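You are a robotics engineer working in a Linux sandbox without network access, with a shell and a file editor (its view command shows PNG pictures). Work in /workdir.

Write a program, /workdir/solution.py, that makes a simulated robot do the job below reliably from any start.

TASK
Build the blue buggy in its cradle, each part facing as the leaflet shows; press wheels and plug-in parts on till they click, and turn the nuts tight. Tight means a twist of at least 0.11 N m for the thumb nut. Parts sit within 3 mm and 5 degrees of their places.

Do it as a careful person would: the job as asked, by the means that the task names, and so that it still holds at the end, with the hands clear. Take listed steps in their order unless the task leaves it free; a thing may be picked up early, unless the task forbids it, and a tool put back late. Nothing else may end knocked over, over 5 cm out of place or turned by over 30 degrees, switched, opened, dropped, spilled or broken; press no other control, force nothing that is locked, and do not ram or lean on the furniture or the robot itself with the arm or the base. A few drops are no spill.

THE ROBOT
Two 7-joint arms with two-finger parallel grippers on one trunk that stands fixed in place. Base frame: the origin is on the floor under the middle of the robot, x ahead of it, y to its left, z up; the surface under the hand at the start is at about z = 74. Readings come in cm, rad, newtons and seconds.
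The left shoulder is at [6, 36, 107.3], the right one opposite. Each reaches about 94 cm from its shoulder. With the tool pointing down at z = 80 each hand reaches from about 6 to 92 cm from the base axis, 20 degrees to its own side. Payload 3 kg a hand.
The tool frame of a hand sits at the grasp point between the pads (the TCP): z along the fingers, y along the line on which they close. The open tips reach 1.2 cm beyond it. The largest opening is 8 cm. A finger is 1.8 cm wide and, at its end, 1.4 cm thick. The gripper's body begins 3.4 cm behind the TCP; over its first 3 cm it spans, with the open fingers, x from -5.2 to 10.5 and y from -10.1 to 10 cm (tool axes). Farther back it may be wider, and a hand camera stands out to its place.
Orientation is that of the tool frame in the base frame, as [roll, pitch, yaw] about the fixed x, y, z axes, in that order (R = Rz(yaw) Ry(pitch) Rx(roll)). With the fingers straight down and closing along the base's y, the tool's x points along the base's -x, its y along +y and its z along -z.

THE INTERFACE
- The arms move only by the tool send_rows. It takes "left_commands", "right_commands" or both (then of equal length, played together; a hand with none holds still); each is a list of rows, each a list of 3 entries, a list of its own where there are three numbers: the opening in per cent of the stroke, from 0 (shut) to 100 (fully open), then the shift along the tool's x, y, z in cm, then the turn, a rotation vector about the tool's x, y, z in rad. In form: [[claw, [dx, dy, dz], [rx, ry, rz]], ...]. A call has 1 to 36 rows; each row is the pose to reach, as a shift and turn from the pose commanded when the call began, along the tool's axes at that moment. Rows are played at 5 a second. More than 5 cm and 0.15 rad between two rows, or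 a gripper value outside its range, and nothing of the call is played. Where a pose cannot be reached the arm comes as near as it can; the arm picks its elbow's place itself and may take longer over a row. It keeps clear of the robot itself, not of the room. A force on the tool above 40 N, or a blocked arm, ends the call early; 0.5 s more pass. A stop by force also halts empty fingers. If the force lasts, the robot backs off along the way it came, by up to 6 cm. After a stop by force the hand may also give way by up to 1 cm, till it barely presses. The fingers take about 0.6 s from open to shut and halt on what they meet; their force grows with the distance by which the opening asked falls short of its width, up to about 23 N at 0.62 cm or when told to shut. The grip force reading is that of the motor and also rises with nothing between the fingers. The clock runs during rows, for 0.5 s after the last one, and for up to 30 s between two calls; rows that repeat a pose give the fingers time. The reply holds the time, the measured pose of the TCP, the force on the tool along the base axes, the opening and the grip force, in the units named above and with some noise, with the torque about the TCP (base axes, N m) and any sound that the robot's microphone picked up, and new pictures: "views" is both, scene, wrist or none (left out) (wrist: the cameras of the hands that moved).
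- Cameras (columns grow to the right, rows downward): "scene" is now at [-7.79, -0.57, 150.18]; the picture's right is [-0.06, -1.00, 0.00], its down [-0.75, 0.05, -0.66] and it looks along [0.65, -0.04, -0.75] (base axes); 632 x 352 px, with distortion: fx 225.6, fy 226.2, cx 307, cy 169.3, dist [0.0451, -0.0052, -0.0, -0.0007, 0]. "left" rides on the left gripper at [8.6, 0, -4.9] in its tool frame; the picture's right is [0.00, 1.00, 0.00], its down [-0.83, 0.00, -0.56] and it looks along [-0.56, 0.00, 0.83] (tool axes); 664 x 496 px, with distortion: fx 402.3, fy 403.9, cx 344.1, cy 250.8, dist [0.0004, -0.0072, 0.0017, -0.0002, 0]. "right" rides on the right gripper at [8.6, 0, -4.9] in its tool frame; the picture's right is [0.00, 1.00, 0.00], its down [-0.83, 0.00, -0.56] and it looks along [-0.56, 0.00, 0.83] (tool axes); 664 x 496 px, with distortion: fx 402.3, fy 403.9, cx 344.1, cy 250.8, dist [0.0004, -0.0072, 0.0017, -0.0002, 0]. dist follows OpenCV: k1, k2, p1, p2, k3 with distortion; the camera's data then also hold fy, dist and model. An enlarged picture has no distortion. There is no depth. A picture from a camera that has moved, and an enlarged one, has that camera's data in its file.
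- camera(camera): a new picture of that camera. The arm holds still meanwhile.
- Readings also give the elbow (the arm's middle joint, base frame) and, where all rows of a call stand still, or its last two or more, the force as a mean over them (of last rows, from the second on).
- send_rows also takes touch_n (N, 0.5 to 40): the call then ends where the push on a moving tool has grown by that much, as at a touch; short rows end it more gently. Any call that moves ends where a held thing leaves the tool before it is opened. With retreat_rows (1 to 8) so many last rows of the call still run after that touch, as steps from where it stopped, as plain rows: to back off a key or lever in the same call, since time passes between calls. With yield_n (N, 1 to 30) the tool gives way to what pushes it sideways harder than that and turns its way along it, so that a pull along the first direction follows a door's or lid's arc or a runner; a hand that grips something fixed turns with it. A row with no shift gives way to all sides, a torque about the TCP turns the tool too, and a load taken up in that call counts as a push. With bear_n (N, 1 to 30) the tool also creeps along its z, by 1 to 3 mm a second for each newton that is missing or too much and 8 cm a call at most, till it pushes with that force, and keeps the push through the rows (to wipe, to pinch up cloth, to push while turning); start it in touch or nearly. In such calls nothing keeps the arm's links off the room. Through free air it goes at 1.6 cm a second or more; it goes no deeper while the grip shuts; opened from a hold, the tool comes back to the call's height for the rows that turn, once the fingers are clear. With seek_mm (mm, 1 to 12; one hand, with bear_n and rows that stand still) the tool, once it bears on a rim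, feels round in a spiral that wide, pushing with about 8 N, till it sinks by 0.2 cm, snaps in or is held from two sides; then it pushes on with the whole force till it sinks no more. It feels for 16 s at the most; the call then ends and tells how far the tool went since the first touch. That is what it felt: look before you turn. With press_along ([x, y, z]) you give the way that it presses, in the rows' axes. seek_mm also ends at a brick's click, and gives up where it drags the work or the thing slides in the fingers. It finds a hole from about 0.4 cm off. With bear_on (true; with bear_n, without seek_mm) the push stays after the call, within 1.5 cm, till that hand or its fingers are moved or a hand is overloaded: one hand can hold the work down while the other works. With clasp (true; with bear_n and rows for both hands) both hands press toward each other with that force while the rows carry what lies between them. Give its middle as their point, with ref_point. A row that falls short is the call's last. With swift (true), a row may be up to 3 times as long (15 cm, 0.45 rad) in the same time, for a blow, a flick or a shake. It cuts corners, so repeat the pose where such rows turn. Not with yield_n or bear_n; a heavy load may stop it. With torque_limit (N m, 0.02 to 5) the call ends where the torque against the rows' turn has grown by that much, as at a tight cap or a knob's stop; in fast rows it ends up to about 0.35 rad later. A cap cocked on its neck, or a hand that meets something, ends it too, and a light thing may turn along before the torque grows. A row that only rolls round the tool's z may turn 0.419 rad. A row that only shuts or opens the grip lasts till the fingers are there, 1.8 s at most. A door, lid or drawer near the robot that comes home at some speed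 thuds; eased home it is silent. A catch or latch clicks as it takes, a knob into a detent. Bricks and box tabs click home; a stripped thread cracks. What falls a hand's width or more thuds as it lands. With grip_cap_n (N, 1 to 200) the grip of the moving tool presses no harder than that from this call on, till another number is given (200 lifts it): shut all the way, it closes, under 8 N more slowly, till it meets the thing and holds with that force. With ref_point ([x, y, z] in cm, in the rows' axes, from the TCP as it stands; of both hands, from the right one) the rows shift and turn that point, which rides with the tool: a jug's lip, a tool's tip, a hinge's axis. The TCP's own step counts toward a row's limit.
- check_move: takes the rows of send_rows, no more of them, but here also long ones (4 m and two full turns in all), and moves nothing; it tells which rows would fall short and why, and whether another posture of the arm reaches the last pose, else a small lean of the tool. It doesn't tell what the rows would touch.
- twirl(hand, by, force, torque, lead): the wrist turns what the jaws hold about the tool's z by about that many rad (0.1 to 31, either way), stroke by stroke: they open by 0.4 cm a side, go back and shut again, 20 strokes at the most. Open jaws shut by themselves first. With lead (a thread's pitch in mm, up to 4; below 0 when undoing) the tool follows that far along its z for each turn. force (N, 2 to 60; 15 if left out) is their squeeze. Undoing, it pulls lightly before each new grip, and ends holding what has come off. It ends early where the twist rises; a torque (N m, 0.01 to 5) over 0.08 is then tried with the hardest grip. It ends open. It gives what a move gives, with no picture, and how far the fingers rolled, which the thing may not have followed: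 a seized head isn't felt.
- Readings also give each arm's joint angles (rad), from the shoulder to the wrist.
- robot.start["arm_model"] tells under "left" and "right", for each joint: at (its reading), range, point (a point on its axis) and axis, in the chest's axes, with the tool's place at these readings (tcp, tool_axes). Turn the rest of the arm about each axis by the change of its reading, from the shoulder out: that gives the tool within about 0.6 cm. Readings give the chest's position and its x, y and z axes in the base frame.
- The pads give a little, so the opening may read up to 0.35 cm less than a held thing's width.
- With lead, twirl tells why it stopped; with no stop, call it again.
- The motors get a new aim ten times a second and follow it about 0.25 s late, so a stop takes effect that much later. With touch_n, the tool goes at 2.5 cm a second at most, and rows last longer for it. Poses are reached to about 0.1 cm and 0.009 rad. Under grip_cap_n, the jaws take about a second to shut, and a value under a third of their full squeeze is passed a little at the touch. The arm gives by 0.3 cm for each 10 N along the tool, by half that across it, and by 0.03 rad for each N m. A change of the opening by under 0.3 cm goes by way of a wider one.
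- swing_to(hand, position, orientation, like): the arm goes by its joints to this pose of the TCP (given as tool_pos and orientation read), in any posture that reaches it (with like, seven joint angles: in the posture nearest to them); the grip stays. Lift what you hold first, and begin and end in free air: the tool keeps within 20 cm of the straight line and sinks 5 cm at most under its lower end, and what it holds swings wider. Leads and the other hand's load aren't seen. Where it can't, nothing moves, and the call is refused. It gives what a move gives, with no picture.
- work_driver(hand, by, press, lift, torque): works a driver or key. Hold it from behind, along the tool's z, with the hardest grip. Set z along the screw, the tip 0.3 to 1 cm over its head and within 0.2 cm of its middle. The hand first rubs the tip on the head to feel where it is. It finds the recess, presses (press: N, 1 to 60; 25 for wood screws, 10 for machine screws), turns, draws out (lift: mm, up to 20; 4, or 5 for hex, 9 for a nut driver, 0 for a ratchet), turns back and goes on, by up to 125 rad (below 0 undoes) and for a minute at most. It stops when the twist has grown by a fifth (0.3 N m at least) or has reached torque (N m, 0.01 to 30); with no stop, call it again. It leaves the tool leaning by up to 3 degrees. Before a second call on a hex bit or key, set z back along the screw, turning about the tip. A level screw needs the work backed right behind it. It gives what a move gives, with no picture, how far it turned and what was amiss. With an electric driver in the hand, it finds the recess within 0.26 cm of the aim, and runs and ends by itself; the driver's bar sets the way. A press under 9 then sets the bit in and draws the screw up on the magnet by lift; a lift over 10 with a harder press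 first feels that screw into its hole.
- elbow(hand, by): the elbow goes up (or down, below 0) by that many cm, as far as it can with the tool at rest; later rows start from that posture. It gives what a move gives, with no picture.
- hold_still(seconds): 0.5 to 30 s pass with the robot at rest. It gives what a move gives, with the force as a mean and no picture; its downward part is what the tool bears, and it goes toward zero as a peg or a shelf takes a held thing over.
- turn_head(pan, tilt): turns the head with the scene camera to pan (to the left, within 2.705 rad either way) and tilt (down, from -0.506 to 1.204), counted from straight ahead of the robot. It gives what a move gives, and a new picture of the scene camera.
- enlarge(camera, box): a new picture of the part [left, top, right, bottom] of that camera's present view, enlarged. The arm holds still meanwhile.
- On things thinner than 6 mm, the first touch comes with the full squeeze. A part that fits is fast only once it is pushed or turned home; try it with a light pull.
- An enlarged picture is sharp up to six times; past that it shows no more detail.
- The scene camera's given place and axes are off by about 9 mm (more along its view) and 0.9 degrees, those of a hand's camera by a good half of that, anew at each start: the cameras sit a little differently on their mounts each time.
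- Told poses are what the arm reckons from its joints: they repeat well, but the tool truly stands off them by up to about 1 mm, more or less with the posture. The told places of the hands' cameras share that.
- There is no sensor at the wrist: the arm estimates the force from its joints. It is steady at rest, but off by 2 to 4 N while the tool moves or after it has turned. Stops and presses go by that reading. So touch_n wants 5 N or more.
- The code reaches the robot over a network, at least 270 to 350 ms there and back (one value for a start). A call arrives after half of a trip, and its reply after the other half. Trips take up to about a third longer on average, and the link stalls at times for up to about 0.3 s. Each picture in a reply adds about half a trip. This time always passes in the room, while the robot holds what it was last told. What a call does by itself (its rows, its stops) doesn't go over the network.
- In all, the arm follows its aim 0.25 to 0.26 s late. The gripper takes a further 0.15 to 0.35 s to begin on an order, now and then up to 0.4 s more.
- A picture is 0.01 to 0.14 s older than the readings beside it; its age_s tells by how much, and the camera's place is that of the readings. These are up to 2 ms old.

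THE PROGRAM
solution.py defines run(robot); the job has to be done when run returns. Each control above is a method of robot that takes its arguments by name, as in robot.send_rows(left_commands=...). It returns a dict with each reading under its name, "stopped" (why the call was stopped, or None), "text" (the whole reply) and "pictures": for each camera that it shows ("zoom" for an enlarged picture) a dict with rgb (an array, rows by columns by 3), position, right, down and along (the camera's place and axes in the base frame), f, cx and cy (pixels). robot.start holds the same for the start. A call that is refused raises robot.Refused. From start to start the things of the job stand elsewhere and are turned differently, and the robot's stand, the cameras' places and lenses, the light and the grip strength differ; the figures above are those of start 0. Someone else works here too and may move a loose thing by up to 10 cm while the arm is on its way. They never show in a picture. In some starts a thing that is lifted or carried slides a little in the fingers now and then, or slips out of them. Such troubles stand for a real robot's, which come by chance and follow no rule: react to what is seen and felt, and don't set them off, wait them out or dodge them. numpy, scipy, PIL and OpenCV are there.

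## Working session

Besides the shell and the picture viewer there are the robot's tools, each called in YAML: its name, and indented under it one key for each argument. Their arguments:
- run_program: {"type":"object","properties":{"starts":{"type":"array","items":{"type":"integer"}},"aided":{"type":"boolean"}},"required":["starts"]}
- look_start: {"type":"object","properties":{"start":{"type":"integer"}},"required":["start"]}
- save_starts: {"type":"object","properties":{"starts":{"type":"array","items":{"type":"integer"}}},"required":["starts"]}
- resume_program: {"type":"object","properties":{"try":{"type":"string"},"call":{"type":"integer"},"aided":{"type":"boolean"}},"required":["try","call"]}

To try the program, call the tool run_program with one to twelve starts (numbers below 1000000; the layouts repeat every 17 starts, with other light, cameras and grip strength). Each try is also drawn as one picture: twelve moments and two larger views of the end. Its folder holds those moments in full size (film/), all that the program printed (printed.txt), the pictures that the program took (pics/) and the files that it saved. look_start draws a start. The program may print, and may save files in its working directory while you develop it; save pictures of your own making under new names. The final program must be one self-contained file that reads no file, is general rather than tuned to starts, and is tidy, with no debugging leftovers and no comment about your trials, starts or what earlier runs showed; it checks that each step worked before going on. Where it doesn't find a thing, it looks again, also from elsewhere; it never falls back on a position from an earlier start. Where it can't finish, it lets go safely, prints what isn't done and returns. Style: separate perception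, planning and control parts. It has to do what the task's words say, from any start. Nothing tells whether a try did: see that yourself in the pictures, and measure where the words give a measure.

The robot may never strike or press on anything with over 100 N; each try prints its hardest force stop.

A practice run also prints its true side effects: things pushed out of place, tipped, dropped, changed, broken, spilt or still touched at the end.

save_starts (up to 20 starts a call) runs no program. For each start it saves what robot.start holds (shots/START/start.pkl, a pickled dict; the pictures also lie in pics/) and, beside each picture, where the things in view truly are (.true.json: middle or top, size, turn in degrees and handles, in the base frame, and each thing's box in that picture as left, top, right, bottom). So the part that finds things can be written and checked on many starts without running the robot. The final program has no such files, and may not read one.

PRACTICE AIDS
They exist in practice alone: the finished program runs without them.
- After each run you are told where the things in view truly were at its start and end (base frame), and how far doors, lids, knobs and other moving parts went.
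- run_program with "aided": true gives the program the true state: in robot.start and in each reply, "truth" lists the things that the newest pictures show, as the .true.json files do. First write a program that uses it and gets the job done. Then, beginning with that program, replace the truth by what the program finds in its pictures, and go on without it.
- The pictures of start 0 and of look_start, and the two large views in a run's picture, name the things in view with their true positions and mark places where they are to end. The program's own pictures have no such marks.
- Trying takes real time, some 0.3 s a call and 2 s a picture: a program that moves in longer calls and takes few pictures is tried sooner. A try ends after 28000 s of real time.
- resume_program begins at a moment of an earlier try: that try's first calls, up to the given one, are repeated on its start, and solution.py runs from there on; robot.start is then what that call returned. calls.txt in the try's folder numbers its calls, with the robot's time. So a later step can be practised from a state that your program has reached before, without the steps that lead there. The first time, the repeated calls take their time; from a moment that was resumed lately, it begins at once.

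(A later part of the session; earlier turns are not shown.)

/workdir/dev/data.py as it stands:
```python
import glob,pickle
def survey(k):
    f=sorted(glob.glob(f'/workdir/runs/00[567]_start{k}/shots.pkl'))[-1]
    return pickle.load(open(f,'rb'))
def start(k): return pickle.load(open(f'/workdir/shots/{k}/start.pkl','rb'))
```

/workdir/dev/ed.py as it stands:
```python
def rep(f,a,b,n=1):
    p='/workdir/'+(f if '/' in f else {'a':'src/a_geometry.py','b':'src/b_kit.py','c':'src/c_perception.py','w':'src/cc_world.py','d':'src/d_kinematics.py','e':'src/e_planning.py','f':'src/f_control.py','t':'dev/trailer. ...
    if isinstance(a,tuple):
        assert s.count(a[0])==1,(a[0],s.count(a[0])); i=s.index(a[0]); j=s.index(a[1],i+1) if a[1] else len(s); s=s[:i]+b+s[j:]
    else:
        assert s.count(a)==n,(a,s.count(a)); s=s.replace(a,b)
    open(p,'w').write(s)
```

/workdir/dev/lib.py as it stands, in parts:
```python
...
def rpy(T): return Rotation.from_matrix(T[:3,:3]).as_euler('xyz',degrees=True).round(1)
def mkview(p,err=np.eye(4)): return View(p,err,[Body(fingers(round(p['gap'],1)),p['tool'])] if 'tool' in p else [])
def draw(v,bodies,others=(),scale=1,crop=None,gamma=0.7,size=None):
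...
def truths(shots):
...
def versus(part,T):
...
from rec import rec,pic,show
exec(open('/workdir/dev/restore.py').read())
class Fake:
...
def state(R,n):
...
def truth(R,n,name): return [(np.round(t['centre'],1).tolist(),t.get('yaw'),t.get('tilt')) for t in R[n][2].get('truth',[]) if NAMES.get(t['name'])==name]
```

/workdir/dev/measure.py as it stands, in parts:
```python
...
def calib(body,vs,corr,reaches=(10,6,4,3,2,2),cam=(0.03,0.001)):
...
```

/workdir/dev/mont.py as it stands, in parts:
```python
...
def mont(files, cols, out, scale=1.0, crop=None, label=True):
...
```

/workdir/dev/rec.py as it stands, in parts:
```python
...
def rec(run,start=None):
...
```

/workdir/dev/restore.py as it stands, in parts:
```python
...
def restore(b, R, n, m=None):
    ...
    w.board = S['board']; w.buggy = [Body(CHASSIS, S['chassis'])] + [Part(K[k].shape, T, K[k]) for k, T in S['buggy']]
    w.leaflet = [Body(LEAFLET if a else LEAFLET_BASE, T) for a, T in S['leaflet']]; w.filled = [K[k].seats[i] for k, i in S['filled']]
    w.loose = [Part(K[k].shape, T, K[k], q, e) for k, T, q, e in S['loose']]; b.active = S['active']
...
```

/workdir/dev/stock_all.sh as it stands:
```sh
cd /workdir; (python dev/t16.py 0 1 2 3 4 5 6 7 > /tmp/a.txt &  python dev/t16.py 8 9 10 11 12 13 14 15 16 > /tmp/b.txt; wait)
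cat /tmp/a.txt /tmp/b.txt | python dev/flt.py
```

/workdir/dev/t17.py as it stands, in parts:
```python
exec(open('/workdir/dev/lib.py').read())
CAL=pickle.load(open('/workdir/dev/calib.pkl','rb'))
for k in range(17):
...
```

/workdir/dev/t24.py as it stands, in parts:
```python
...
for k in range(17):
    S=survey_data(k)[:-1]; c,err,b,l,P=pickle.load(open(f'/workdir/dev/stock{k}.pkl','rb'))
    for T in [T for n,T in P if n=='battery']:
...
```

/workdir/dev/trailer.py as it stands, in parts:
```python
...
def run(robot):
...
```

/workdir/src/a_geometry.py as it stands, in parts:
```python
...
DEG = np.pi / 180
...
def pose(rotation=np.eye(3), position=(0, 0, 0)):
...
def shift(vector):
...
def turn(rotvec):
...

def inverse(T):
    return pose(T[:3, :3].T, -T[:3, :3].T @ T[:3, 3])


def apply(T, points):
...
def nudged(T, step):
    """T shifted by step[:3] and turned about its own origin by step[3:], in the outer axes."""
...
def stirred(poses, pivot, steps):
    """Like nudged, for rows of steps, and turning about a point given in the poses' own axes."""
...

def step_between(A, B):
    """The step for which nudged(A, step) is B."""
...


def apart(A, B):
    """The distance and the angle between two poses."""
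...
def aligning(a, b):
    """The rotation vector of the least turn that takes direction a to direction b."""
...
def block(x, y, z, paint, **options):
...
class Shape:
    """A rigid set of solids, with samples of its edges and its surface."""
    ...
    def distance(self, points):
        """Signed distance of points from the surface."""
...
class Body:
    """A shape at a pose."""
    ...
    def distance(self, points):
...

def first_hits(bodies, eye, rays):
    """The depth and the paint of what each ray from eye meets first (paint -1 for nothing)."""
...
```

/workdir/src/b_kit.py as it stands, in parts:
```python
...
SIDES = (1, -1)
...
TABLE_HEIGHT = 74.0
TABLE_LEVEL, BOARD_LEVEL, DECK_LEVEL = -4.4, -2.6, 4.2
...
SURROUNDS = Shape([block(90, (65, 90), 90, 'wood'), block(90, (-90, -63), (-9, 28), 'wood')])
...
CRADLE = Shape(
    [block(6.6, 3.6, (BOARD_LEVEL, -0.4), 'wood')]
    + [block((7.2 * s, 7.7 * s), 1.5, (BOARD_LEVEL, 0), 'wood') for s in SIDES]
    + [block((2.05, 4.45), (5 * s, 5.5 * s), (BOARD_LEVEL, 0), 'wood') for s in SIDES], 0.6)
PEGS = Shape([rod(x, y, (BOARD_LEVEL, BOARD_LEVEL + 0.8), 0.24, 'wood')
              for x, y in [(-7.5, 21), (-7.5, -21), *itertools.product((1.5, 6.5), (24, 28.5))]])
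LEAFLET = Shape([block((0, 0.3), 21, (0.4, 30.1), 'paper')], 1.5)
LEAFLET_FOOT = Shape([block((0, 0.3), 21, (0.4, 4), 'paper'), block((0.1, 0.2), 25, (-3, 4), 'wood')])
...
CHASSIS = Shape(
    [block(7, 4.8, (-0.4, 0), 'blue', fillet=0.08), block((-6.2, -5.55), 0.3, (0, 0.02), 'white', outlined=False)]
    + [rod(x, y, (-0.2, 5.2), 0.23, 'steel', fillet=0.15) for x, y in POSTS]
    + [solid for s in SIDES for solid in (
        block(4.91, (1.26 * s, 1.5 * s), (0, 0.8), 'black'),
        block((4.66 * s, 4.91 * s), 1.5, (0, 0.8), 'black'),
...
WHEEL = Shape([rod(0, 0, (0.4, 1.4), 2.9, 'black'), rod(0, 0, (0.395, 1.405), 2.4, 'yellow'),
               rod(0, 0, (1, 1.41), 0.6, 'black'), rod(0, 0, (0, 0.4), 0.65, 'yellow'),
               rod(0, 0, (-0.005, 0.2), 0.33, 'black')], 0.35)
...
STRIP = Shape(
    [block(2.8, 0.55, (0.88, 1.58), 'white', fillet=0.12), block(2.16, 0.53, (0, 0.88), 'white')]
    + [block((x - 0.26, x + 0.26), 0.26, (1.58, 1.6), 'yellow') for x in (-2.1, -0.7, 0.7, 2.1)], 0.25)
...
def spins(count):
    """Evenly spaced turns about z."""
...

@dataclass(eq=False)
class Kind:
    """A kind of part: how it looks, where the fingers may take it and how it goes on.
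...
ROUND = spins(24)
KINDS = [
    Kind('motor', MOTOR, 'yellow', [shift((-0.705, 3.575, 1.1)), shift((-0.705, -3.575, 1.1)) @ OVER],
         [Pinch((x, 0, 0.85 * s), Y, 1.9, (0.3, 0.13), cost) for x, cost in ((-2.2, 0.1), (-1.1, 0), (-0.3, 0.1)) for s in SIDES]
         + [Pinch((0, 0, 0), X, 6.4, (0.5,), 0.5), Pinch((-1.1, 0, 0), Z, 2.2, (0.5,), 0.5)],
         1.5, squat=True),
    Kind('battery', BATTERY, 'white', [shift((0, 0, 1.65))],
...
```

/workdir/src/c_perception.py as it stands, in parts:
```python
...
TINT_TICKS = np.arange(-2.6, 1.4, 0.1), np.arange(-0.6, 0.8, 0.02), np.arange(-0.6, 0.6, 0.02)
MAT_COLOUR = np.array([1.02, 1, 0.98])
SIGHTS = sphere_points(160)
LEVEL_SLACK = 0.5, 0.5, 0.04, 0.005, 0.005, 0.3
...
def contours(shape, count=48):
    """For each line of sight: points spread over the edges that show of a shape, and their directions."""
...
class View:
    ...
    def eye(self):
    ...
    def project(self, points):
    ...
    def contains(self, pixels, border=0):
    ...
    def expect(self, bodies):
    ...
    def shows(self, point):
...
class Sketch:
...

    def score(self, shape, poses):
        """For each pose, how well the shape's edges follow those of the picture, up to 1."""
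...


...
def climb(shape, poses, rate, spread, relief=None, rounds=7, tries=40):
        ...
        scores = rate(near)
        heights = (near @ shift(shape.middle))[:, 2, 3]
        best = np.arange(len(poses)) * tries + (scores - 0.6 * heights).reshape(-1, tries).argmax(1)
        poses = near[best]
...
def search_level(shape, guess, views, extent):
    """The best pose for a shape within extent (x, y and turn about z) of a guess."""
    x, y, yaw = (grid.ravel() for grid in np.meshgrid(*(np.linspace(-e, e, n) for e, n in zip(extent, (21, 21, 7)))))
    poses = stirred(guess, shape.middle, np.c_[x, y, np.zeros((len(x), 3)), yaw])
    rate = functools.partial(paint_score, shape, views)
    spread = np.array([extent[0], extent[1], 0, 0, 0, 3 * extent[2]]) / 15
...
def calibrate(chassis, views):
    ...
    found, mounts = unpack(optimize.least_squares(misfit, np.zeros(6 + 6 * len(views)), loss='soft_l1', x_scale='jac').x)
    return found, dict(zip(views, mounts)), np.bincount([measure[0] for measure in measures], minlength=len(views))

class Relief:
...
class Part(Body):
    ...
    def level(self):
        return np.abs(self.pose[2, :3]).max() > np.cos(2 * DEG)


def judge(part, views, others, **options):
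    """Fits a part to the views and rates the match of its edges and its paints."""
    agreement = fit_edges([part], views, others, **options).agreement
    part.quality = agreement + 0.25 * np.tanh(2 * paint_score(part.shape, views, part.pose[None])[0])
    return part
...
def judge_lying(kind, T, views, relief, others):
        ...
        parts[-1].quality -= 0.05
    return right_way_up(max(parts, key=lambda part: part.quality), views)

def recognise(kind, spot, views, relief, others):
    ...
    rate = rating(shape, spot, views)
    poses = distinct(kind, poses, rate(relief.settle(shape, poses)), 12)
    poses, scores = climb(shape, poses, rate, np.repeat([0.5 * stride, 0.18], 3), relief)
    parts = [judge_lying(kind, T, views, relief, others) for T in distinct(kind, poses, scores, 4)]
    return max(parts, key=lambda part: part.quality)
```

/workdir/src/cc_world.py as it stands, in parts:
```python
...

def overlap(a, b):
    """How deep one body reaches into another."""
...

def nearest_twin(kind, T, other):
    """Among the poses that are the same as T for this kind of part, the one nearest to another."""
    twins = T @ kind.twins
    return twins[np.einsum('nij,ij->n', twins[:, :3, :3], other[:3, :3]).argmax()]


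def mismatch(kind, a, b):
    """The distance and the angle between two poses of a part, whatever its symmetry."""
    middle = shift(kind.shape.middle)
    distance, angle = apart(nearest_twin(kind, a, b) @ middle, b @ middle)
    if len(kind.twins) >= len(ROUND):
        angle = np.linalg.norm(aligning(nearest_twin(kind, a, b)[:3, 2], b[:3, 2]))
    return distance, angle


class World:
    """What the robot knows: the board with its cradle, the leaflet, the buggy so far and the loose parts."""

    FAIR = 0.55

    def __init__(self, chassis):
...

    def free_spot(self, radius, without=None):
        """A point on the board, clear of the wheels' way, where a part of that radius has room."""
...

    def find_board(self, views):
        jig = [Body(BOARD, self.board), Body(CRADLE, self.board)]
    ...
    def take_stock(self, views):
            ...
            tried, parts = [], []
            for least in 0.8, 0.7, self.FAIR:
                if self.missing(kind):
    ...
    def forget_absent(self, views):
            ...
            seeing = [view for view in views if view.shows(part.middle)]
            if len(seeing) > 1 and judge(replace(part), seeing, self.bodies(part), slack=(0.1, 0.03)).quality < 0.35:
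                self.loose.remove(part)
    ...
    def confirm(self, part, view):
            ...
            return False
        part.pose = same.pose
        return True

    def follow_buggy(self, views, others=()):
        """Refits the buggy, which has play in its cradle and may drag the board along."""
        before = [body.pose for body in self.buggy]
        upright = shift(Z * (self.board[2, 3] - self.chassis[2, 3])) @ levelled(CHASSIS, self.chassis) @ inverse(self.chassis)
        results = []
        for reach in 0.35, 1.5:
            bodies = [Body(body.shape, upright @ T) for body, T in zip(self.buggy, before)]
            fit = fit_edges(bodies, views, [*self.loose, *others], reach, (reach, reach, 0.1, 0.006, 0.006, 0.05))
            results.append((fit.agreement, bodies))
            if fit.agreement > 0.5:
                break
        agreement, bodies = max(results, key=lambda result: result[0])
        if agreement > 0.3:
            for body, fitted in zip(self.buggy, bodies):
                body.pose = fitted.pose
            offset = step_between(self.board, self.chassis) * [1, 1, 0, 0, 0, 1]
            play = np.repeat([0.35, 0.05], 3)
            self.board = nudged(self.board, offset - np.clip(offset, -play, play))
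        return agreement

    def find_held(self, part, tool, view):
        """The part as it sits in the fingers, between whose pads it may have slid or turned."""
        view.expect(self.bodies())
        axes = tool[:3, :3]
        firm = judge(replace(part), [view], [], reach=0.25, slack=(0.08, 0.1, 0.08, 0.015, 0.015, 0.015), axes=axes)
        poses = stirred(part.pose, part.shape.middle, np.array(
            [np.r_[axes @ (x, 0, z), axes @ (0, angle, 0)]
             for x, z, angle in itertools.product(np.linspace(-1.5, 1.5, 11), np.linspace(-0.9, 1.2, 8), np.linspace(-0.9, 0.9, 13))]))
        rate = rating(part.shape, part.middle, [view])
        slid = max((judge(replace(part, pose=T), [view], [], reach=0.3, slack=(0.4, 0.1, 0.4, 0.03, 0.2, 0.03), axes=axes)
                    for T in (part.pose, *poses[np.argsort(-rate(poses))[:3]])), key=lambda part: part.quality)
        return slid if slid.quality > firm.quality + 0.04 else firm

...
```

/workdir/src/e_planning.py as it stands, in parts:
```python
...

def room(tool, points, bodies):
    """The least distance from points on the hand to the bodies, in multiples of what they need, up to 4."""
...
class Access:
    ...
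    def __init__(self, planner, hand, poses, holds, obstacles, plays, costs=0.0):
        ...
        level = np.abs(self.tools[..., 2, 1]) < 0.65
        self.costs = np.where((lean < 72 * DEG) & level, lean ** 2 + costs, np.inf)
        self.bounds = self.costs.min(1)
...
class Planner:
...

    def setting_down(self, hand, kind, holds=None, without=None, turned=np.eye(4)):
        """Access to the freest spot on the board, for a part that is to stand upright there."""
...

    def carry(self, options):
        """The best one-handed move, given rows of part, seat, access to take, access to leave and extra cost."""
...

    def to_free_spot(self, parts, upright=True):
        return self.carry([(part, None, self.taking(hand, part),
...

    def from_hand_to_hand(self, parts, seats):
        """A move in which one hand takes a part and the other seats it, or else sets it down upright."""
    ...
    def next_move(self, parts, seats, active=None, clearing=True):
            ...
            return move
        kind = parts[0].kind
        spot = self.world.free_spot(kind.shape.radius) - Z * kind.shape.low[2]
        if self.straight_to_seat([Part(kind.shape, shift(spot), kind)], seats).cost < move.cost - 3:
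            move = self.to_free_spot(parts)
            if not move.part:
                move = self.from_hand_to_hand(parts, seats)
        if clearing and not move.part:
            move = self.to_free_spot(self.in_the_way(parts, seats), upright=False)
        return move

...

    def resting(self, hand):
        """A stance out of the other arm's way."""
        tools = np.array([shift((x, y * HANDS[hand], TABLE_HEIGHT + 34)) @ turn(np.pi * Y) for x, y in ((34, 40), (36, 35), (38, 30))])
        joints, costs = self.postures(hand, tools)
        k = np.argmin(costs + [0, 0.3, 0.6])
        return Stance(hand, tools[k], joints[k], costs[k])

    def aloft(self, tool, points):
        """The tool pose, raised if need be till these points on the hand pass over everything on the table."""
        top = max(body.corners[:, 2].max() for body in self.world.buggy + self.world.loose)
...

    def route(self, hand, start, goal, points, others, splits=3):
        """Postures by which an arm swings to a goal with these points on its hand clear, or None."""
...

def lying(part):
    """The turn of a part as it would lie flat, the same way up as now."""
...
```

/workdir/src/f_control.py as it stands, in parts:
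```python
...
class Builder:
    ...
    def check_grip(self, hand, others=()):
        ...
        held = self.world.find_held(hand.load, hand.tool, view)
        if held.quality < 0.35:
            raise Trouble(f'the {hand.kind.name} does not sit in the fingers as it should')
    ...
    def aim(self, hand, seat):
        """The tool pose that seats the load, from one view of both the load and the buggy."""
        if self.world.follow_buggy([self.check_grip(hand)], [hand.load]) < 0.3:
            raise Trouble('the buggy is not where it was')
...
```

View /workdir/dev/v.png

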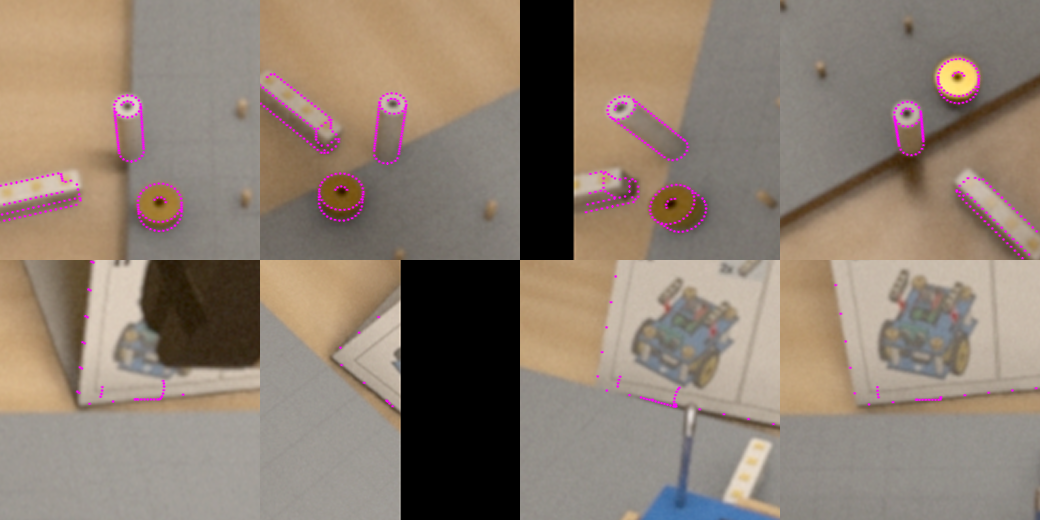

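```bash
cd /workdir; python - <<'E'
import sys; sys.path.insert(0,'/workdir/dev')
from ed import rep
rep('b',"LEAFLET = Shape([block((0, 0.3), 21, (0.4, 30.1), 'paper')], 1.5)","LEAFLET = Shape([block((0, 0.3), 21, (0.4, 30.1), 'paper'), block((0, 2), 20, (0.4, 27), 'paper', outlined=False)], 1.5)")
rep('a','''def step_between(''','''def level_steps(extent):
    """A grid of steps within an extent of x, y and turn about z."""
    x, y, yaw = (grid.ravel() for grid in np.meshgrid(*(np.linspace(-e, e, n) for e, n in zip(extent, (21, 21, 7)))))
    return np.c_[x, y, np.zeros((len(x), 3)), yaw]


def step_between(''')
rep('c',('    x, y, yaw = (grid.ravel()','    rate = functools.partial(paint_score'),'''    poses = stirred(guess, shape.middle, level_steps(extent))
''')
rep('c',('    def score(self, shape, poses):','        way = ('),'''    def score(self, shape, poses, edges=None):
        """For each pose, how well the shape's edges (or the given ones) follow those of the picture, up to 1."""
        sight, R, p = seen_from(self.view, shape, poses)
        edges = contours(shape)[sight] if edges is None else np.float32(edges)
        local, tangents = edges[..., :3] @ R + p, edges[..., 3:] @ R
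''')
rep('c','''        heights = (near @ shift(shape.middle))[:, 2, 3]
        best = np.arange(len(poses)) * tries + (scores - 0.6 * heights).reshape(-1, tries).argmax(1)''',
'''        heights = (near @ shift(shape.middle))[:, 2, 3].reshape(-1, tries)
        sinking = np.clip(heights[:, :1] - heights, -0.3, 0.15)
        best = np.arange(len(poses)) * tries + (scores.reshape(-1, tries) + 0.6 * sinking).argmax(1)''')
rep('c','''    return found, dict(zip(views, mounts)), np''','''    mounts = [shift(NEAR_BIAS) @ mount for mount in mounts]
    return found, dict(zip(views, mounts)), np''')
rep('c','''SIGHTS = sphere''','''# A mount that is fitted from afar misplaces things near the fingers by this much (camera axes, to be added).
NEAR_BIAS = 0, -0.1, 0.06
SIGHTS = sphere''')
s=open('/workdir/src/cc_world.py').read(); i=s.index('def overlap'); j=s.index('def nearest_twin'); ov=s[i:j]
rep('w',ov,'')
rep('a','def first_hits(',ov+'def first_hits(')
rep('c','''    return right_way_up(max(''','''    for part in parts:
        part.quality -= max(0, *(overlap(part, body) - 0.25 for body in others)) + 0.03 * (not part.upright)
    return right_way_up(max(''')
rep('c','''        return np.abs(self.pose[2, :3]).max() > np.cos(2 * DEG)
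''','''        return np.abs(self.pose[2, :3]).max() > np.cos(2 * DEG)

    @property
    def upright(self):
        ups = [1, *self.kind.twins[:, 2, 2], *(seat[2, 2] for seat in self.kind.seats)]
        return np.max(np.multiply(ups, self.pose[2, 2])) > np.cos(2 * DEG)
''')
rep('c','''    poses = distinct(kind, poses, rate(relief.settle(shape, poses)), 12)
    poses, scores = climb(shape, poses, rate, np.repeat([0.5 * stride, 0.18], 3), relief)
    parts = [judge_lying(kind, T, views, relief, others) for T in distinct(kind, poses, scores, 4)]
''','''    scores, upright, spread = rate(relief.settle(shape, poses)), poses[:, 2, 2] > 0.99, np.repeat([0.5 * stride, 0.18], 3)
    anyhow = climb(shape, distinct(kind, poses, scores, 12), rate, spread, relief)
    standing = climb(shape, distinct(kind, poses[upright], scores[upright], 3), rate, spread * [1, 1, 0, 0, 0, 1], relief)
    parts = [judge_lying(kind, T, views, relief, others) for T in (*distinct(kind, *anyhow, 4), *distinct(kind, *standing, 1))]
''')
rep('w',('def nearest_twin','class World'),'''def nearest_twin(kind, T, other):
    """Among the poses that are the same as T for this kind of part, the one nearest to another."""
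    twins = T @ kind.twins
    twin = twins[np.einsum('nij,ij->n', twins[:, :3, :3], other[:3, :3]).argmax()]
    if len(twins) < len(ROUND):
        return twin
    return nudged(other, np.r_[twin[:3, 3] - other[:3, 3], aligning(other[:3, 2], twin[:3, 2])])


def mismatch(kind, a, b):
    """The distance and the angle between two poses of a part, whatever its symmetry."""
    middle = shift(kind.shape.middle)
    return apart(nearest_twin(kind, a, b) @ middle, b @ middle)


''')
rep('w',('    def free_spot','    def find_board'),'''    def free_spot(self, radius, side, without=None):
        """A point on one side of the board, clear of the wheels' way, where a part of that radius has most room."""
        local = [(x, y * side, BOARD_LEVEL) for x in np.linspace(radius - 14, 13 - radius, 12)
                 for y in np.linspace(12, 32 - radius, 12) if y > min(18 + radius, 22) or abs(x + 3) > 3 + radius]
        spots = apply(self.board, local)
        free = np.min([body.distance(spots + Z) + (body.shape is PEGS) for body in self.bodies(without)[2:]], 0)
        return spots[np.argmax(np.minimum(free, radius + 4) - 0.08 * np.hypot(spots[:, 0] - 45, spots[:, 1]))]

''')
rep('w',"        part.pose = same.pose\n","        part.pose = nearest_twin(part.kind, same.pose, part.pose)\n")
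rep('w',('    def follow_buggy','    def find_held'),'''    def follow_buggy(self, views, others=()):
        """Refits the buggy, which has play in its cradle and may drag the board along. Tells how well it shows."""
        others = [Body(CRADLE, self.board), *self.loose, *others]
        level = shift(Z * (self.board[2, 3] - self.chassis[2, 3])) @ levelled(CHASSIS, self.chassis)

        def placed(T):
            return [Body(body.shape, T @ inverse(self.chassis) @ body.pose) for body in self.buggy]

        def fitted(T, play):
            bodies = placed(T)
            fit = fit_edges(bodies, views, others, 0.25, (play, play, 0.03, 0.001, 0.001, play / 10))
            return fit.agreement - max(0, abs(bodies[0].pose[2, 3] - level[2, 3]) - 0.15), bodies

        poses, bodies = stirred(level, 0 * Z, level_steps((1.3, 1.3, 0.05))), placed(level)
        scores = -0.03 * np.linalg.norm(poses[:, :2, 3] - level[:2, 3], axis=1)
        for view in views:
            edges = np.vstack([np.hstack(outline(body, view, [b for b in bodies + others if b is not body])) for body in bodies])
            if len(edges):
                local = np.c_[apply(inverse(level), edges[:, :3]), edges[:, 3:] @ level[:3, :3]]
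                scores += Sketch(view, edges[:, :3].mean(0), 14).score(CHASSIS, poses, local[::2])
        firm, pushed = fitted(level, 0.05), fitted(poses[scores.argmax()], 0.15)
        agreement, bodies = pushed if pushed[0] > firm[0] + 0.06 else firm
        if agreement > self.POOR:
            for body, found in zip(self.buggy, bodies):
                body.pose = found.pose
            offset = step_between(self.board, self.chassis) * [1, 1, 0, 0, 0, 1]
            play = np.repeat([0.35, 0.05], 3)
            self.board = nudged(self.board, offset - np.clip(offset, -play, play))
        return agreement

''')
rep('w',"    FAIR = 0.55\n","    POOR, FAIR, GOOD = 0.35, 0.55, 0.8\n")
rep('w',"for least in 0.8, 0.7, self.FAIR","for least in self.GOOD, 0.7, self.FAIR")
rep('w',"slack=(0.1, 0.03)).quality < 0.35","slack=(0.1, 0.03)).quality < self.POOR")
rep('w','''        return slid if slid.quality > firm.quality + 0.04 else firm''','''        found = slid if slid.quality > firm.quality + 0.04 else firm
        return replace(found, pose=nearest_twin(part.kind, found.pose, part.pose))''')
rep('f',"[hand.load]) < 0.3:","[hand.load]) < World.POOR:")
rep('f',"if held.quality < 0.35:","if held.quality < World.POOR:")
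E
cat > dev/t29.py <<'E'
exec(open('/workdir/dev/lib.py').read())
for k,ns in (13,[182,184,187,190,193]),(3,[167,169,173,183,185,189,198,216]),(9,[211,213,216,218,239]),(4,[260,262,264]):
    R=rec(18,k); b=state(R,ns[0]); w=b.world
    for h in b.hands.values(): h.mount_error=shift(NEAR_BIAS)@h.mount_error
    for n in ns:
        if R[n][0]!='camera': continue
        c=state(R,n); h=c.hands[R[n][1]['camera']]; t=time.time()
        if len(c.world.buggy)>len(w.buggy): w.buggy.append(Body(WHEEL,w.chassis@inverse(c.world.chassis)@c.world.buggy[-1].pose))
        a=w.follow_buggy([view(b,R,n)],[h.load] if h.kind else [])
        print(k,n,'%.2f'%a,w.chassis[:3,3],rpy(w.chassis),truth(R,n,'deck'),'%.1fs'%(time.time()-t))
E
python dev/t29.py
```

```text
13 182 0.73 [42.93 -8.83 78.4 ] [-0.   0.  -0.4] [([43.0, -9.0, 82.2], -91.0, 0)] 0.4s
13 184 0.79 [42.94 -8.83 78.43] [ 0.   0.  -0.4] [([43.0, -9.0, 82.2], -91.0, 0)] 0.3s
13 187 0.77 [42.87 -8.87 78.43] [-0.   0.  -0.4] [([43.0, -9.1, 82.2], -90.0, 0)] 0.3s
13 190 0.73 [42.83 -8.91 78.43] [-0.  -0.  -0.4] [([43.0, -9.1, 82.2], -90.0, 0)] 0.3s
13 193 0.46 [42.85 -8.9  78.43] [-0.  -0.  -0.4] [([43.0, -9.1, 82.2], -89.0, 0)] 0.3s
3 167 0.76 [42.95 -3.91 78.43] [-0.   0.   0.2] [([42.9, -3.9, 82.2], -90.0, 0)] 0.4s
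3 169 0.84 [42.97 -3.93 78.42] [-0.  -0.   0.1] [([42.9, -3.9, 82.2], -90.0, 0)] 0.3s
3 173 0.57 [42.95 -4.01 78.43] [0.  0.  0.2] [([42.9, -4.0, 82.2], -90.0, 0)] 0.4s
3 183 0.73 [42.91 -3.97 78.43] [ 0.  0. -0.] [([42.9, -4.0, 82.2], -90.0, 0)] 0.3s
3 185 0.58 [43.04 -4.   78.34] [ 0.  -0.   0.1] [([42.9, -4.0, 82.2], -90.0, 0)] 0.3s
3 189 0.28 [43.04 -4.   78.34] [ 0.  -0.   0.1] [([43.0, -3.9, 82.2], -91.0, 0)] 0.3s
3 198 0.24 [43.04 -4.   78.34] [ 0.  -0.   0.1] [([43.0, -3.9, 82.2], -91.0, 0)] 0.3s
3 216 0.30 [43.04 -4.   78.34] [ 0.  -0.   0.1] [([43.0, -3.9, 82.2], -91.0, 0)] 0.4s
9 211 0.79 [57.94 11.14 78.3 ] [ 0.   0.  -1.2] [([58.0, 11.1, 82.2], -91.0, 0)] 0.3s
9 213 0.42 [57.89 10.99 78.34] [-0.   0.  -1.2] [([58.0, 11.1, 82.2], -91.0, 0)] 0.3s
9 216 0.25 [57.89 10.99 78.34] [-0.   0.  -1.2] [([58.0, 11.0, 82.2], -90.0, 0)] 0.3s
9 218 0.30 [57.89 10.99 78.34] [-0.   0.  -1.2] [([58.0, 11.0, 82.2], -90.0, 0)] 0.3s
9 239 0.23 [57.89 10.99 78.34] [-0.   0.  -1.2] [([58.0, 11.0, 82.2], -90.0, 0)] 0.3s
4 260 0.46 [43.21  0.82 78.4 ] [-0.1  0.1  1. ] [([43.0, 1.0, 82.2], -90.0, 0)] 0.3s
4 262 0.31 [43.21  0.82 78.4 ] [-0.1  0.1  1. ] [([43.0, 1.0, 82.2], -90.0, 0)] 0.3s
4 264 0.23 [43.21  0.82 78.4 ] [-0.1  0.1  1. ] [([43.0, 1.0, 82.2], -90.0, 0)] 0.3s
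```

```bash
cd /workdir; python - <<'E'
import sys; sys.path.insert(0,'/workdir/dev')
from ed import rep
from rec import *
for k,ns in (3,(150,173,186,198)),(13,(184,194)):
    R=rec(18,k); print([np.linalg.svd(R[n][3]['chassis'][:3,:3])[1].round(4) for n in ns])
rep('a','''def inverse(T):
    return pose(T[:3, :3].T, -T[:3, :3].T @ T[:3, 3])''','''def inverse(T):
    return np.linalg.inv(T)''')
rep('dev/restore.py',"    w.leaflet =","    for x in w.buggy: x.pose = pose(Rotation.from_matrix(x.pose[:3, :3]).as_matrix(), x.pose[:3, 3])\n    w.leaflet =")
E
python dev/t29.py
```

```text
[array([1., 1., 1.]), array([1.0013, 0.9999, 0.9996]), array([1.0366, 0.9969, 0.9899]), array([1.114 , 0.9908, 0.9699])]
[array([1.0009, 1.0005, 0.9998]), array([1.0768, 1.0383, 0.9853])]
13 182 0.73 [42.93 -8.83 78.4 ] [-0.   0.  -0.4] [([43.0, -9.0, 82.2], -91.0, 0)] 0.3s
13 184 0.78 [42.95 -8.82 78.43] [ 0.   0.  -0.4] [([43.0, -9.0, 82.2], -91.0, 0)] 0.3s
13 187 0.79 [42.89 -8.85 78.43] [ 0.   0.  -0.4] [([43.0, -9.1, 82.2], -90.0, 0)] 0.3s
13 190 0.77 [42.9  -8.86 78.43] [ 0.   0.  -0.4] [([43.0, -9.1, 82.2], -90.0, 0)] 0.3s
13 193 0.77 [42.9  -8.87 78.43] [ 0.   0.  -0.4] [([43.0, -9.1, 82.2], -89.0, 0)] 0.3s
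3 167 0.76 [42.95 -3.9  78.43] [-0.   0.   0.2] [([42.9, -3.9, 82.2], -90.0, 0)] 0.3s
3 169 0.84 [42.97 -3.93 78.42] [-0.  -0.   0.1] [([42.9, -3.9, 82.2], -90.0, 0)] 0.3s
3 173 0.57 [42.94 -3.97 78.44] [0.  0.  0.2] [([42.9, -4.0, 82.2], -90.0, 0)] 0.3s
3 183 0.86 [42.88 -4.02 78.46] [ 0.   0.  -0.1] [([42.9, -4.0, 82.2], -90.0, 0)] 0.3s
3 185 0.80 [42.91 -4.09 78.48] [ 0.  0. -0.] [([42.9, -4.0, 82.2], -90.0, 0)] 0.3s
3 189 0.73 [42.9  -3.94 78.49] [ 0.   0.  -0.7] [([43.0, -3.9, 82.2], -91.0, 0)] 0.3s
3 198 0.73 [42.93 -3.9  78.46] [ 0.   0.  -0.8] [([43.0, -3.9, 82.2], -91.0, 0)] 0.3s
3 216 0.73 [43.02 -3.91 78.47] [ 0.  -0.  -0.8] [([43.0, -3.9, 82.2], -91.0, 0)] 0.3s
9 211 0.89 [57.92 11.14 78.39] [-0.  0. -1.] [([58.0, 11.1, 82.2], -91.0, 0)] 0.3s
9 213 0.73 [57.92 11.18 78.38] [-0.1  0.  -0.9] [([58.0, 11.1, 82.2], -91.0, 0)] 0.3s
9 216 0.67 [57.91 11.08 78.41] [-0.   0.  -0.1] [([58.0, 11.0, 82.2], -90.0, 0)] 0.3s
9 218 0.68 [57.93 11.05 78.4 ] [-0.   0.   0.2] [([58.0, 11.0, 82.2], -90.0, 0)] 0.3s
9 239 0.80 [57.93 11.05 78.39] [-0.   0.   0.1] [([58.0, 11.0, 82.2], -90.0, 0)] 0.3s
4 260 0.84 [43.09  1.14 78.44] [ 0.  -0.   0.2] [([43.0, 1.0, 82.2], -90.0, 0)] 0.3s
4 262 0.71 [43.08  1.13 78.47] [ 0.  -0.   0.2] [([43.0, 1.0, 82.2], -90.0, 0)] 0.3s
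4 264 0.69 [43.11  1.16 78.45] [ 0.  -0.   0.1] [([43.0, 1.0, 82.2], -90.0, 0)] 0.3s
```

```bash
cd /workdir; python - <<'E'
import sys; sys.path.insert(0,'/workdir/dev')
from ed import rep
rep('w',"(play, play, 0.03, 0.001, 0.001, play / 10))","(0.15, 0.15, 0.06, 0.002, 0.002, 0.02))")
rep('w',"def fitted(T, play):","def fitted(T):")
rep('w',"fitted(level, 0.05), fitted(poses[scores.argmax()], 0.15)","fitted(level), fitted(poses[scores.argmax()])")
rep('w',"pushed[0] > firm[0] + 0.06","pushed[0] > firm[0] + 0.04")
rep('e',('    def resting(','    def aloft('),'''    def resting(self, hand):
        """A stance out of the other arm's way."""
        tools = np.array([shift((31, y * HANDS[hand], TABLE_HEIGHT + 44)) @ turn(np.pi * Y) for y in (47, 43, 39, 35, 31)])
        joints, costs = self.postures(hand, tools)
        free = Body(SURROUNDS, self.world.board).distance(tools[:, :3, 3])
        k = np.argmin(costs + 0.3 * np.arange(len(tools)) + np.maximum(0, 17 - free))
        return Stance(hand, tools[k], joints[k], costs[k])

''')
rep('e',('    def route(','def lying('),'''    def swings(self, hand, start, goal, points, obstacles):
        """Postures along the direct swing to a goal, or None if these points on the hand or the arm would not pass."""
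        path = np.linspace(start, goal, 5 + 2 * int(np.abs(goal - start) @ [4, 4, 3, 3, 2, 2, 1.5]))
        tools, limb_room = self.linkages[hand].forward(path)[0], self.limb_room(hand, path)
        if limb_room.min() < min(7, limb_room[0] - 0.5, limb_room[-1] - 0.5):
            return None
        wide = points + [0, 0, 0, 1.2]
        least = min(1, *(room(tool, wide, obstacles) - 0.15 for tool in tools[[0, -1]]))
        if any(room(tool, wide, obstacles, 1) < least for tool in tools[1:-1]):
            return None

        def legs(first, last):
            tips = tools[first:last + 1, :3, 3]
            line = np.linspace(tips[0], tips[-1], len(tips))
            if np.abs(tips - line).max() < 12 and tips[:, 2].min() > line[:, 2].min() - 3.5:
                return [path[last]]
            return legs(first, (first + last) // 2) + legs((first + last) // 2, last)

        return legs(0, len(path) - 1)

    def route(self, hand, start, goal, points, others):
        """Postures by which an arm swings to a goal, by way of higher or nearer poses if need be, or None."""
        linkage, obstacles = self.linkages[hand], self.obstacles() + others
        if direct := self.swings(hand, start, goal, points, obstacles):
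            return direct
        guesses = np.linspace(start, goal, 3)[[1, 0, 2]]
        ends = linkage.forward(guesses)[0]
        ends[0, :3, 3] = ends[1:, :3, 3].mean(0)
        hub = np.array([38, 15 * HANDS[hand], TABLE_HEIGHT + 32])
        vias, reached = linkage.descend(np.array([shift(share * (hub - tool[:3, 3]) + lift * Z) @ tool
                                                  for share, lift in ((0, 4), (0.3, 0), (0.6, 0), (1, 0)) for tool in ends]),
                                        np.tile(guesses, (4, 1)))
        unvisited, routes = dict(enumerate(vias[reached])), [[start]]
        for route in routes:
            for key, via in list(unvisited.items()):
                if there := self.swings(hand, route[-1], via, points, obstacles):
                    if onward := self.swings(hand, unvisited.pop(key), goal, points, obstacles):
                        return route[1:] + there + onward
                    routes.append(route + there)
        return None


''')
rep('e',('def room(','@dataclass(eq=False)\nclass Grip'),'''def room(tool, points, bodies, enough=4.0):
    """The least distance from points on the hand to the bodies, in multiples of what they need, up to enough."""
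    least, needs, points = enough, points[:, 3], apply(tool, points[:, :3])
    low, high = points.min(0) - enough * needs.max(), points.max(0) + enough * needs.max()
    for body in bodies:
        corners = body.corners
        if (corners.max(0) > low).all() and (corners.min(0) < high).all():
            near = np.flatnonzero(points[:, 2] < corners[:, 2].max() + least * needs)
            local = (points[near] - body.pose[:3, 3]) @ body.pose[:3, :3]
            close = np.maximum(body.shape.low - local, local - body.shape.high).max(1) < least * needs[near]
            if close.any():
                least = min(least, (body.shape.distance(local[close]) / needs[near[close]]).min())
    return least


''')
rep('e',"lean ** 2 + costs, np.inf)","lean ** 2 + np.maximum(0, -self.tools[..., 2, 0]) ** 2 + costs, np.inf)")
rep('e',('    def setting_down(','    def carry('),'''    def setting_down(self, hand, kind, holds=None, without=None, turned=np.eye(4), side=None, lift=0):
        """Access to the freest spot on one side of the board, for a part that is to stand there, upright or turned."""
        spot, poses, costs = self.world.free_spot(kind.shape.radius, side or HANDS[hand], without) + lift * Z, [], []
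        tilts = [0 * X] + [22.5 * DEG * axis for axis in (X, -X, Y, -Y) if kind.squat]
        for tilt, spin in itertools.product(tilts, spins(12)):
            T = spin @ turn(tilt) @ turned @ shift(-kind.shape.middle)
            poses.append(shift(spot - Z * apply(T, kind.shape.skin)[:, 2].min()) @ T)
            costs.append(2 * np.linalg.norm(tilt))
        return Access(self, hand, poses, holds or grips(kind), self.obstacles(without), Access.LEAVING, costs)

''')
rep('e',('    def to_free_spot(','    def from_hand_to_hand('),'''    def to_free_spot(self, parts, upright=True, side=None):
        return self.carry([(part, None, self.taking(hand, part),
                            self.setting_down(hand, part.kind, None, part, np.eye(4) if upright else lying(part), side), 0)
                           for part in parts for hand in HANDS])

''')
rep('e',('        kind = parts[0].kind\n        spot =','        if clearing and not'),'''        kind = parts[0].kind
        spots = {side: self.world.free_spot(kind.shape.radius, side) - Z * kind.shape.low[2] for side in SIDES}
        costs = {side: self.straight_to_seat([Part(kind.shape, shift(spots[side]), kind)], seats).cost for side in SIDES}
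        side = min(SIDES, key=lambda side: costs[side] + 0.03 * min(np.linalg.norm(part.middle - spots[side]) for part in parts))
        if costs[side] < move.cost - 3:
            move = self.to_free_spot(parts, side=side)
            if not move.part:
                move = self.from_hand_to_hand(parts, seats)
''')
E
cat > /tmp/p.py <<'E'
import cProfile,pstats,sys
sys.argv=['x','3','9']
cProfile.run(open('/workdir/dev/t22.py').read(),'/tmp/prof')
pstats.Stats('/tmp/prof').sort_stats('cumtime').print_stats(16)
E
python /tmp/p.py | cut -c1-150 | grep -v '^$'
```

```text
9 wheel [-1. 37. -4.] | l lean  0 w5.8+1.4 c0.1+0.0 | l lean  0 w5.8+0.9 c0.1+0.0 SPOT  60.5s
9 spacer [ 4. 36. -4.] | l lean 23 w1.2+1.4 c1.1+0.5 | l lean 67 w1.2+0.9 c2.3+0.5 [-5.8 -3.6]  13.2s
9 nut [22. 25. -4.] | l lean 11 w2.0+1.4 c0.6+0.2 | l lean 11 w2.0+0.9 c0.0+0.2 SPOT  6.0s
9 nut [11. -2. -2.] | l lean 22 w2.0+1.4 c0.5+0.2 | l lean 23 w2.0+0.9 c0.5+0.2 SPOT  6.0s
9 wheel [ 7. 13. -2.] | l lean 23 w5.8+1.4 c0.8+0.2 | l lean 68 w5.8+0.9 c2.1+0.2 [-2.81  4.9 ]  1.4s
9 sensor NO PLAN [(array([ 78.22, -15.65,  74.79]), array([ 83.7, -89.9, 152.8]))] 65.9s
9 strip [-11.  -1.  -2.] | r lean 34 w5.6+1.4 c1.4+0.8 | r lean 34 w5.6+0.5 c1.0+0.8 [ 0.  -4.2]  9.3s
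9 strip NO PLAN [(array([47.37,  9.76, 76.53]), array([-179.7,    0.1, -110.5]))] 103.6s
9 283s
Wed Dec 23 00:51:59 2026    /tmp/prof
         225123357 function calls (225104379 primitive calls) in 283.760 seconds
   Ordered by: cumulative time
   List reduced from 2653 to 16 due to restriction <16>
   ncalls  tottime  percall  cumtime  percall filename:lineno(function)
    552/1    0.010    0.000  283.872  283.872 {built-in method builtins.exec}
    25/22    0.001    0.000  282.393   12.836 /workdir/src/e_planning.py:245(next_move)
    12825    0.584    0.000  280.289    0.022 /workdir/src/e_planning.py:79(choose)
        5    0.001    0.000  183.480   36.696 /workdir/src/e_planning.py:203(from_hand_to_hand)
       60    0.030    0.001  183.424    3.057 /workdir/src/e_planning.py:208(<genexpr>)
     7343    0.187    0.000  157.924    0.022 /workdir/src/e_planning.py:142(postures)
     7343    0.684    0.000  152.144    0.021 /workdir/src/d_kinematics.py:52(solve)
     7343   16.289    0.002  146.233    0.020 /workdir/src/d_kinematics.py:38(descend)
    71152   31.367    0.000  122.755    0.002 /workdir/src/e_planning.py:14(room)
    55577    0.115    0.000  121.581    0.002 /workdir/src/e_planning.py:98(free_way)
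       49    0.030    0.001   96.932    1.978 /workdir/src/e_planning.py:174(carry)
   183575   31.590    0.000   93.343    0.001 /workdir/src/d_kinematics.py:24(forward)
        3    0.000    0.000   91.576   30.525 /workdir/src/e_planning.py:236(in_the_way)
       39    0.002    0.000   74.923    1.921 /workdir/src/e_planning.py:189(straight_to_seat)
  9932940   58.587    0.000   58.587    0.000 {method 'reduce' of 'numpy.ufunc' objects}
```

```bash
cd /workdir; cat > dev/t16.py <<'E'
exec(open('/workdir/dev/lib.py').read())
CAL=pickle.load(open('/workdir/dev/calib.pkl','rb'))
for k in map(int,sys.argv[1:]):
    S=survey_data(k)[:-1]; c,err=CAL[k]; t=time.time(); T=truths(S)
    V=[mkview(p,err[p['hand']]) for p in S]
    w=World(c); w.find_board(V); a=w.find_leaflet(V); w.take_stock(V)
    print('==',k,'missing',[x.name for x in KINDS if w.missing(x)],'%.0fs'%(time.time()-t))
    for p in w.loose:
        s,d,dz=versus(p,T)
        if p.quality<0.7 or d>0.4 or not p.upright and '|' not in s: print('  ',' '.join(s.replace('(0.00 0.00)','').split()))
    pickle.dump((c,err,w.board,w.leaflet[0].pose,[(p.kind.name,p.pose) for p in w.loose]),open(f'/workdir/dev/stock{k}.pkl','wb'))
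E
sed -i 's/ | python dev.flt.py//' dev/stock_all.sh; sh dev/stock_all.sh
```

```text
== 0 missing [] 38s
   strip [60.5 40.2 74.7] tilt 0 yaw -76 q 0.65
== 1 missing [] 27s
== 2 missing [] 28s
   strip [46.2 39.4 76.4] tilt 178 yaw -128 q 0.85
   strip [28.9 41.2 75.9] tilt 38 yaw -118 q 0.82
== 3 missing [] 26s
   sensor [ 47.6 -39.7 74.8] tilt 90 yaw 57 q 0.79
== 4 missing [] 31s
   spacer [57. 9.2 77.7] tilt 180 yaw -44 q 0.67 | d 0.12 dz 0.05 tilt 0
== 5 missing [] 26s
   sensor [26.3 -2.2 76.2] tilt 51 yaw 88 q 0.83
== 6 missing [] 28s
== 7 missing [] 29s
   strip [48.1 36. 76.6] tilt 180 yaw -111 q 0.80
== 8 missing [] 29s
   sensor [ 61.4 -41. 74.8] tilt 90 yaw 137 q 0.96
== 9 missing [] 28s
   sensor [ 78.2 -15.7 74.8] tilt 90 yaw 153 q 0.96
== 10 missing [] 27s
   sensor [ 41.1 -26.7 74.8] tilt 90 yaw 111 q 0.83
   strip [62.1 35.7 76.6] tilt 180 yaw -93 q 0.81
== 11 missing [] 25s
== 12 missing [] 26s
== 13 missing [] 33s
   sensor [ 50.9 -48.1 74.8] tilt 90 yaw 73 q 0.70
   spacer [39.3 16.1 77.7] tilt 180 yaw -145 q 0.64 | d 0.15 dz 0.03 tilt 0
== 14 missing [] 24s
== 15 missing [] 26s
   strip [65.8 37.8 74.7] tilt 180 yaw 86 q 0.75
== 16 missing [] 26s
   strip [66.5 30.2 74.5] tilt 90 yaw -93 q 0.87
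   strip [51.9 46.5 74.8] tilt 0 yaw -110 q 0.68
```

```bash
cd /workdir; cat > dev/t30.py <<'E'
exec(open('/workdir/dev/lib.py').read())
ims=[]
for k,xy in (0,(60.5,40.2)),(2,(46.2,39.4)),(7,(48.1,36)),(10,(62.1,35.7)),(16,(66.5,30.2)),(2,(28.9,41.2)):
    S=survey_data(k)[:-1]; c,err,b,l,P=pickle.load(open(f'/workdir/dev/stock{k}.pkl','rb'))
    p=min((Body(STRIP,T) for n,T in P if n=='strip'),key=lambda p:np.linalg.norm(p.middle[:2]-xy))
    V=sorted([v for v in (mkview(s,err[s['hand']]) for s in S) if v.contains(v.project(p.middle),25)],key=lambda v:v.local(p.middle)[2])[:2]
    for v in V: ims+=[draw(v,[p],size=220,crop=0.3)]
    ims+=[draw(V[0],[p],[Body(Shape([block(9,9,9,'wood')]),p.pose)],size=220,crop=0.3)]
mont(ims,6,'/workdir/dev/v.png')
E
rm dev/v.png; python dev/t30.py
```

```text
(no output)
```

View /workdir/dev/v.png

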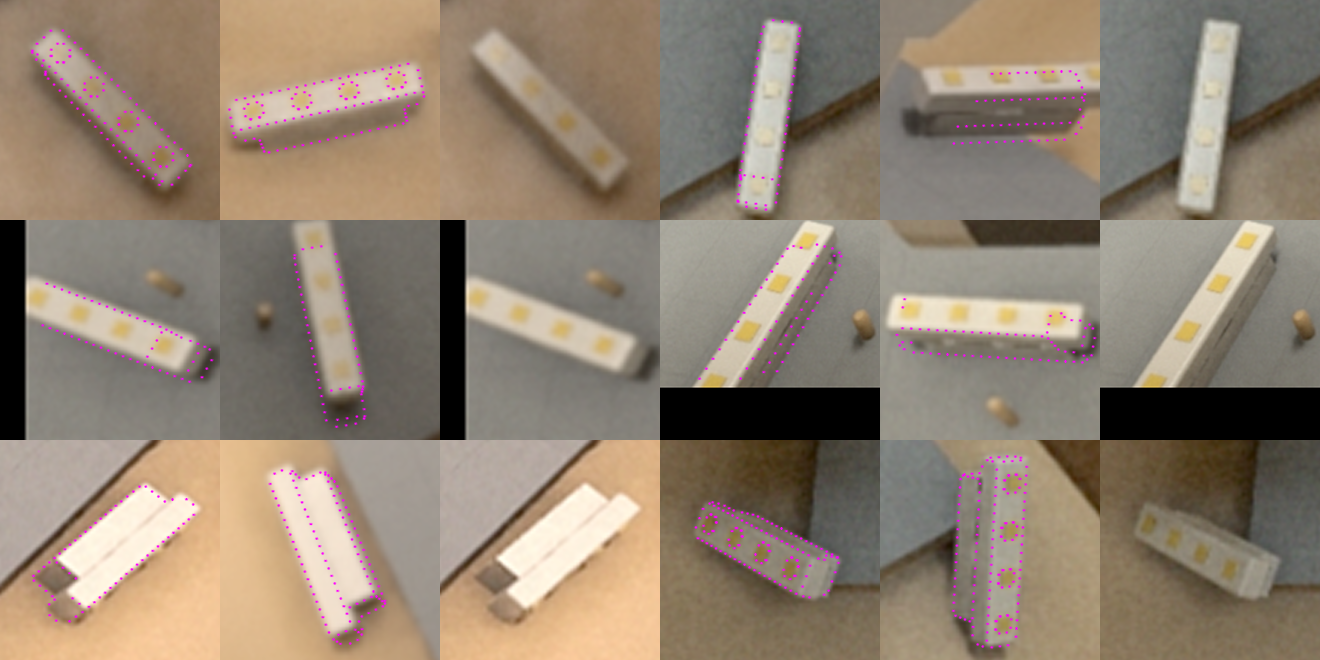

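```bash
cd /workdir; python - <<'E'
import sys; sys.path.insert(0,'/workdir/dev')
from ed import rep
rep('b',"(1.58, 1.6), 'yellow')","(1.58, 1.6), 'amber', outlined=False)")
rep('b',"'blue': (-0.1, 0.25, -0.14, -0.208, 0.03)}","'blue': (-0.1, 0.25, -0.14, -0.208, 0.03),\n    'amber': (0.25, 0.3, 0.07, 0.15, 0.04)}")
E
cat > /tmp/q.py <<'E'
exec(open('/workdir/dev/lib.py').read())
D=[]
for k in range(17):
    S=survey_data(k)[:-1]; c,err,b,l,P=pickle.load(open(f'/workdir/dev/stock{k}.pkl','rb')); w=World(c)
    B=[Body(STRIP,T) for n,T in P if n=='strip' and T[2,2]>.99]
    for s in S:
        v=mkview(s,err[s['hand']]); px=[u for p in B for u in v.project(apply(p.pose,[(x,0,1.6) for x in (-2.1,-.7,.7,2.1)])) if v.contains(u,5)]
        if px:
            v.expect(w.fixtures()[:2]); D+=[v.tints[int(u[1]+.5),int(u[0]+.5)] for u in px]
t=np.array([k[i] for k,i in zip(TINT_TICKS,np.unravel_index(D,[len(k) for k in TINT_TICKS]))]).T
print(len(t)); print(np.percentile(t,[10,16,50,84,95],axis=0))
E
python /tmp/q.py
```

```text
855
[[0.2  0.04 0.08]
 [0.3  0.04 0.08]
 [0.4  0.06 0.14]
 [0.5  0.08 0.18]
 [0.6  0.1  0.2 ]]
```

```bash
cd /workdir; python - <<'E'
import sys; sys.path.insert(0,'/workdir/dev')
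from ed import rep
rep('b',"'amber': (0.25, 0.3, 0.07, 0.15, 0.04)","'amber': (0.38, 0.22, 0.062, 0.14, 0.035)")
E
sh dev/stock_all.sh | grep -v "missing \[\]" | grep -v sensor
```

```text
   spacer [57. 9.2 77.7] tilt 180 yaw -44 q 0.67 | d 0.12 dz 0.05 tilt 0
   spacer [39.3 16.1 77.7] tilt 180 yaw -145 q 0.64 | d 0.15 dz 0.03 tilt 0
   strip [66.5 30.2 74.5] tilt 90 yaw -93 q 0.87
```

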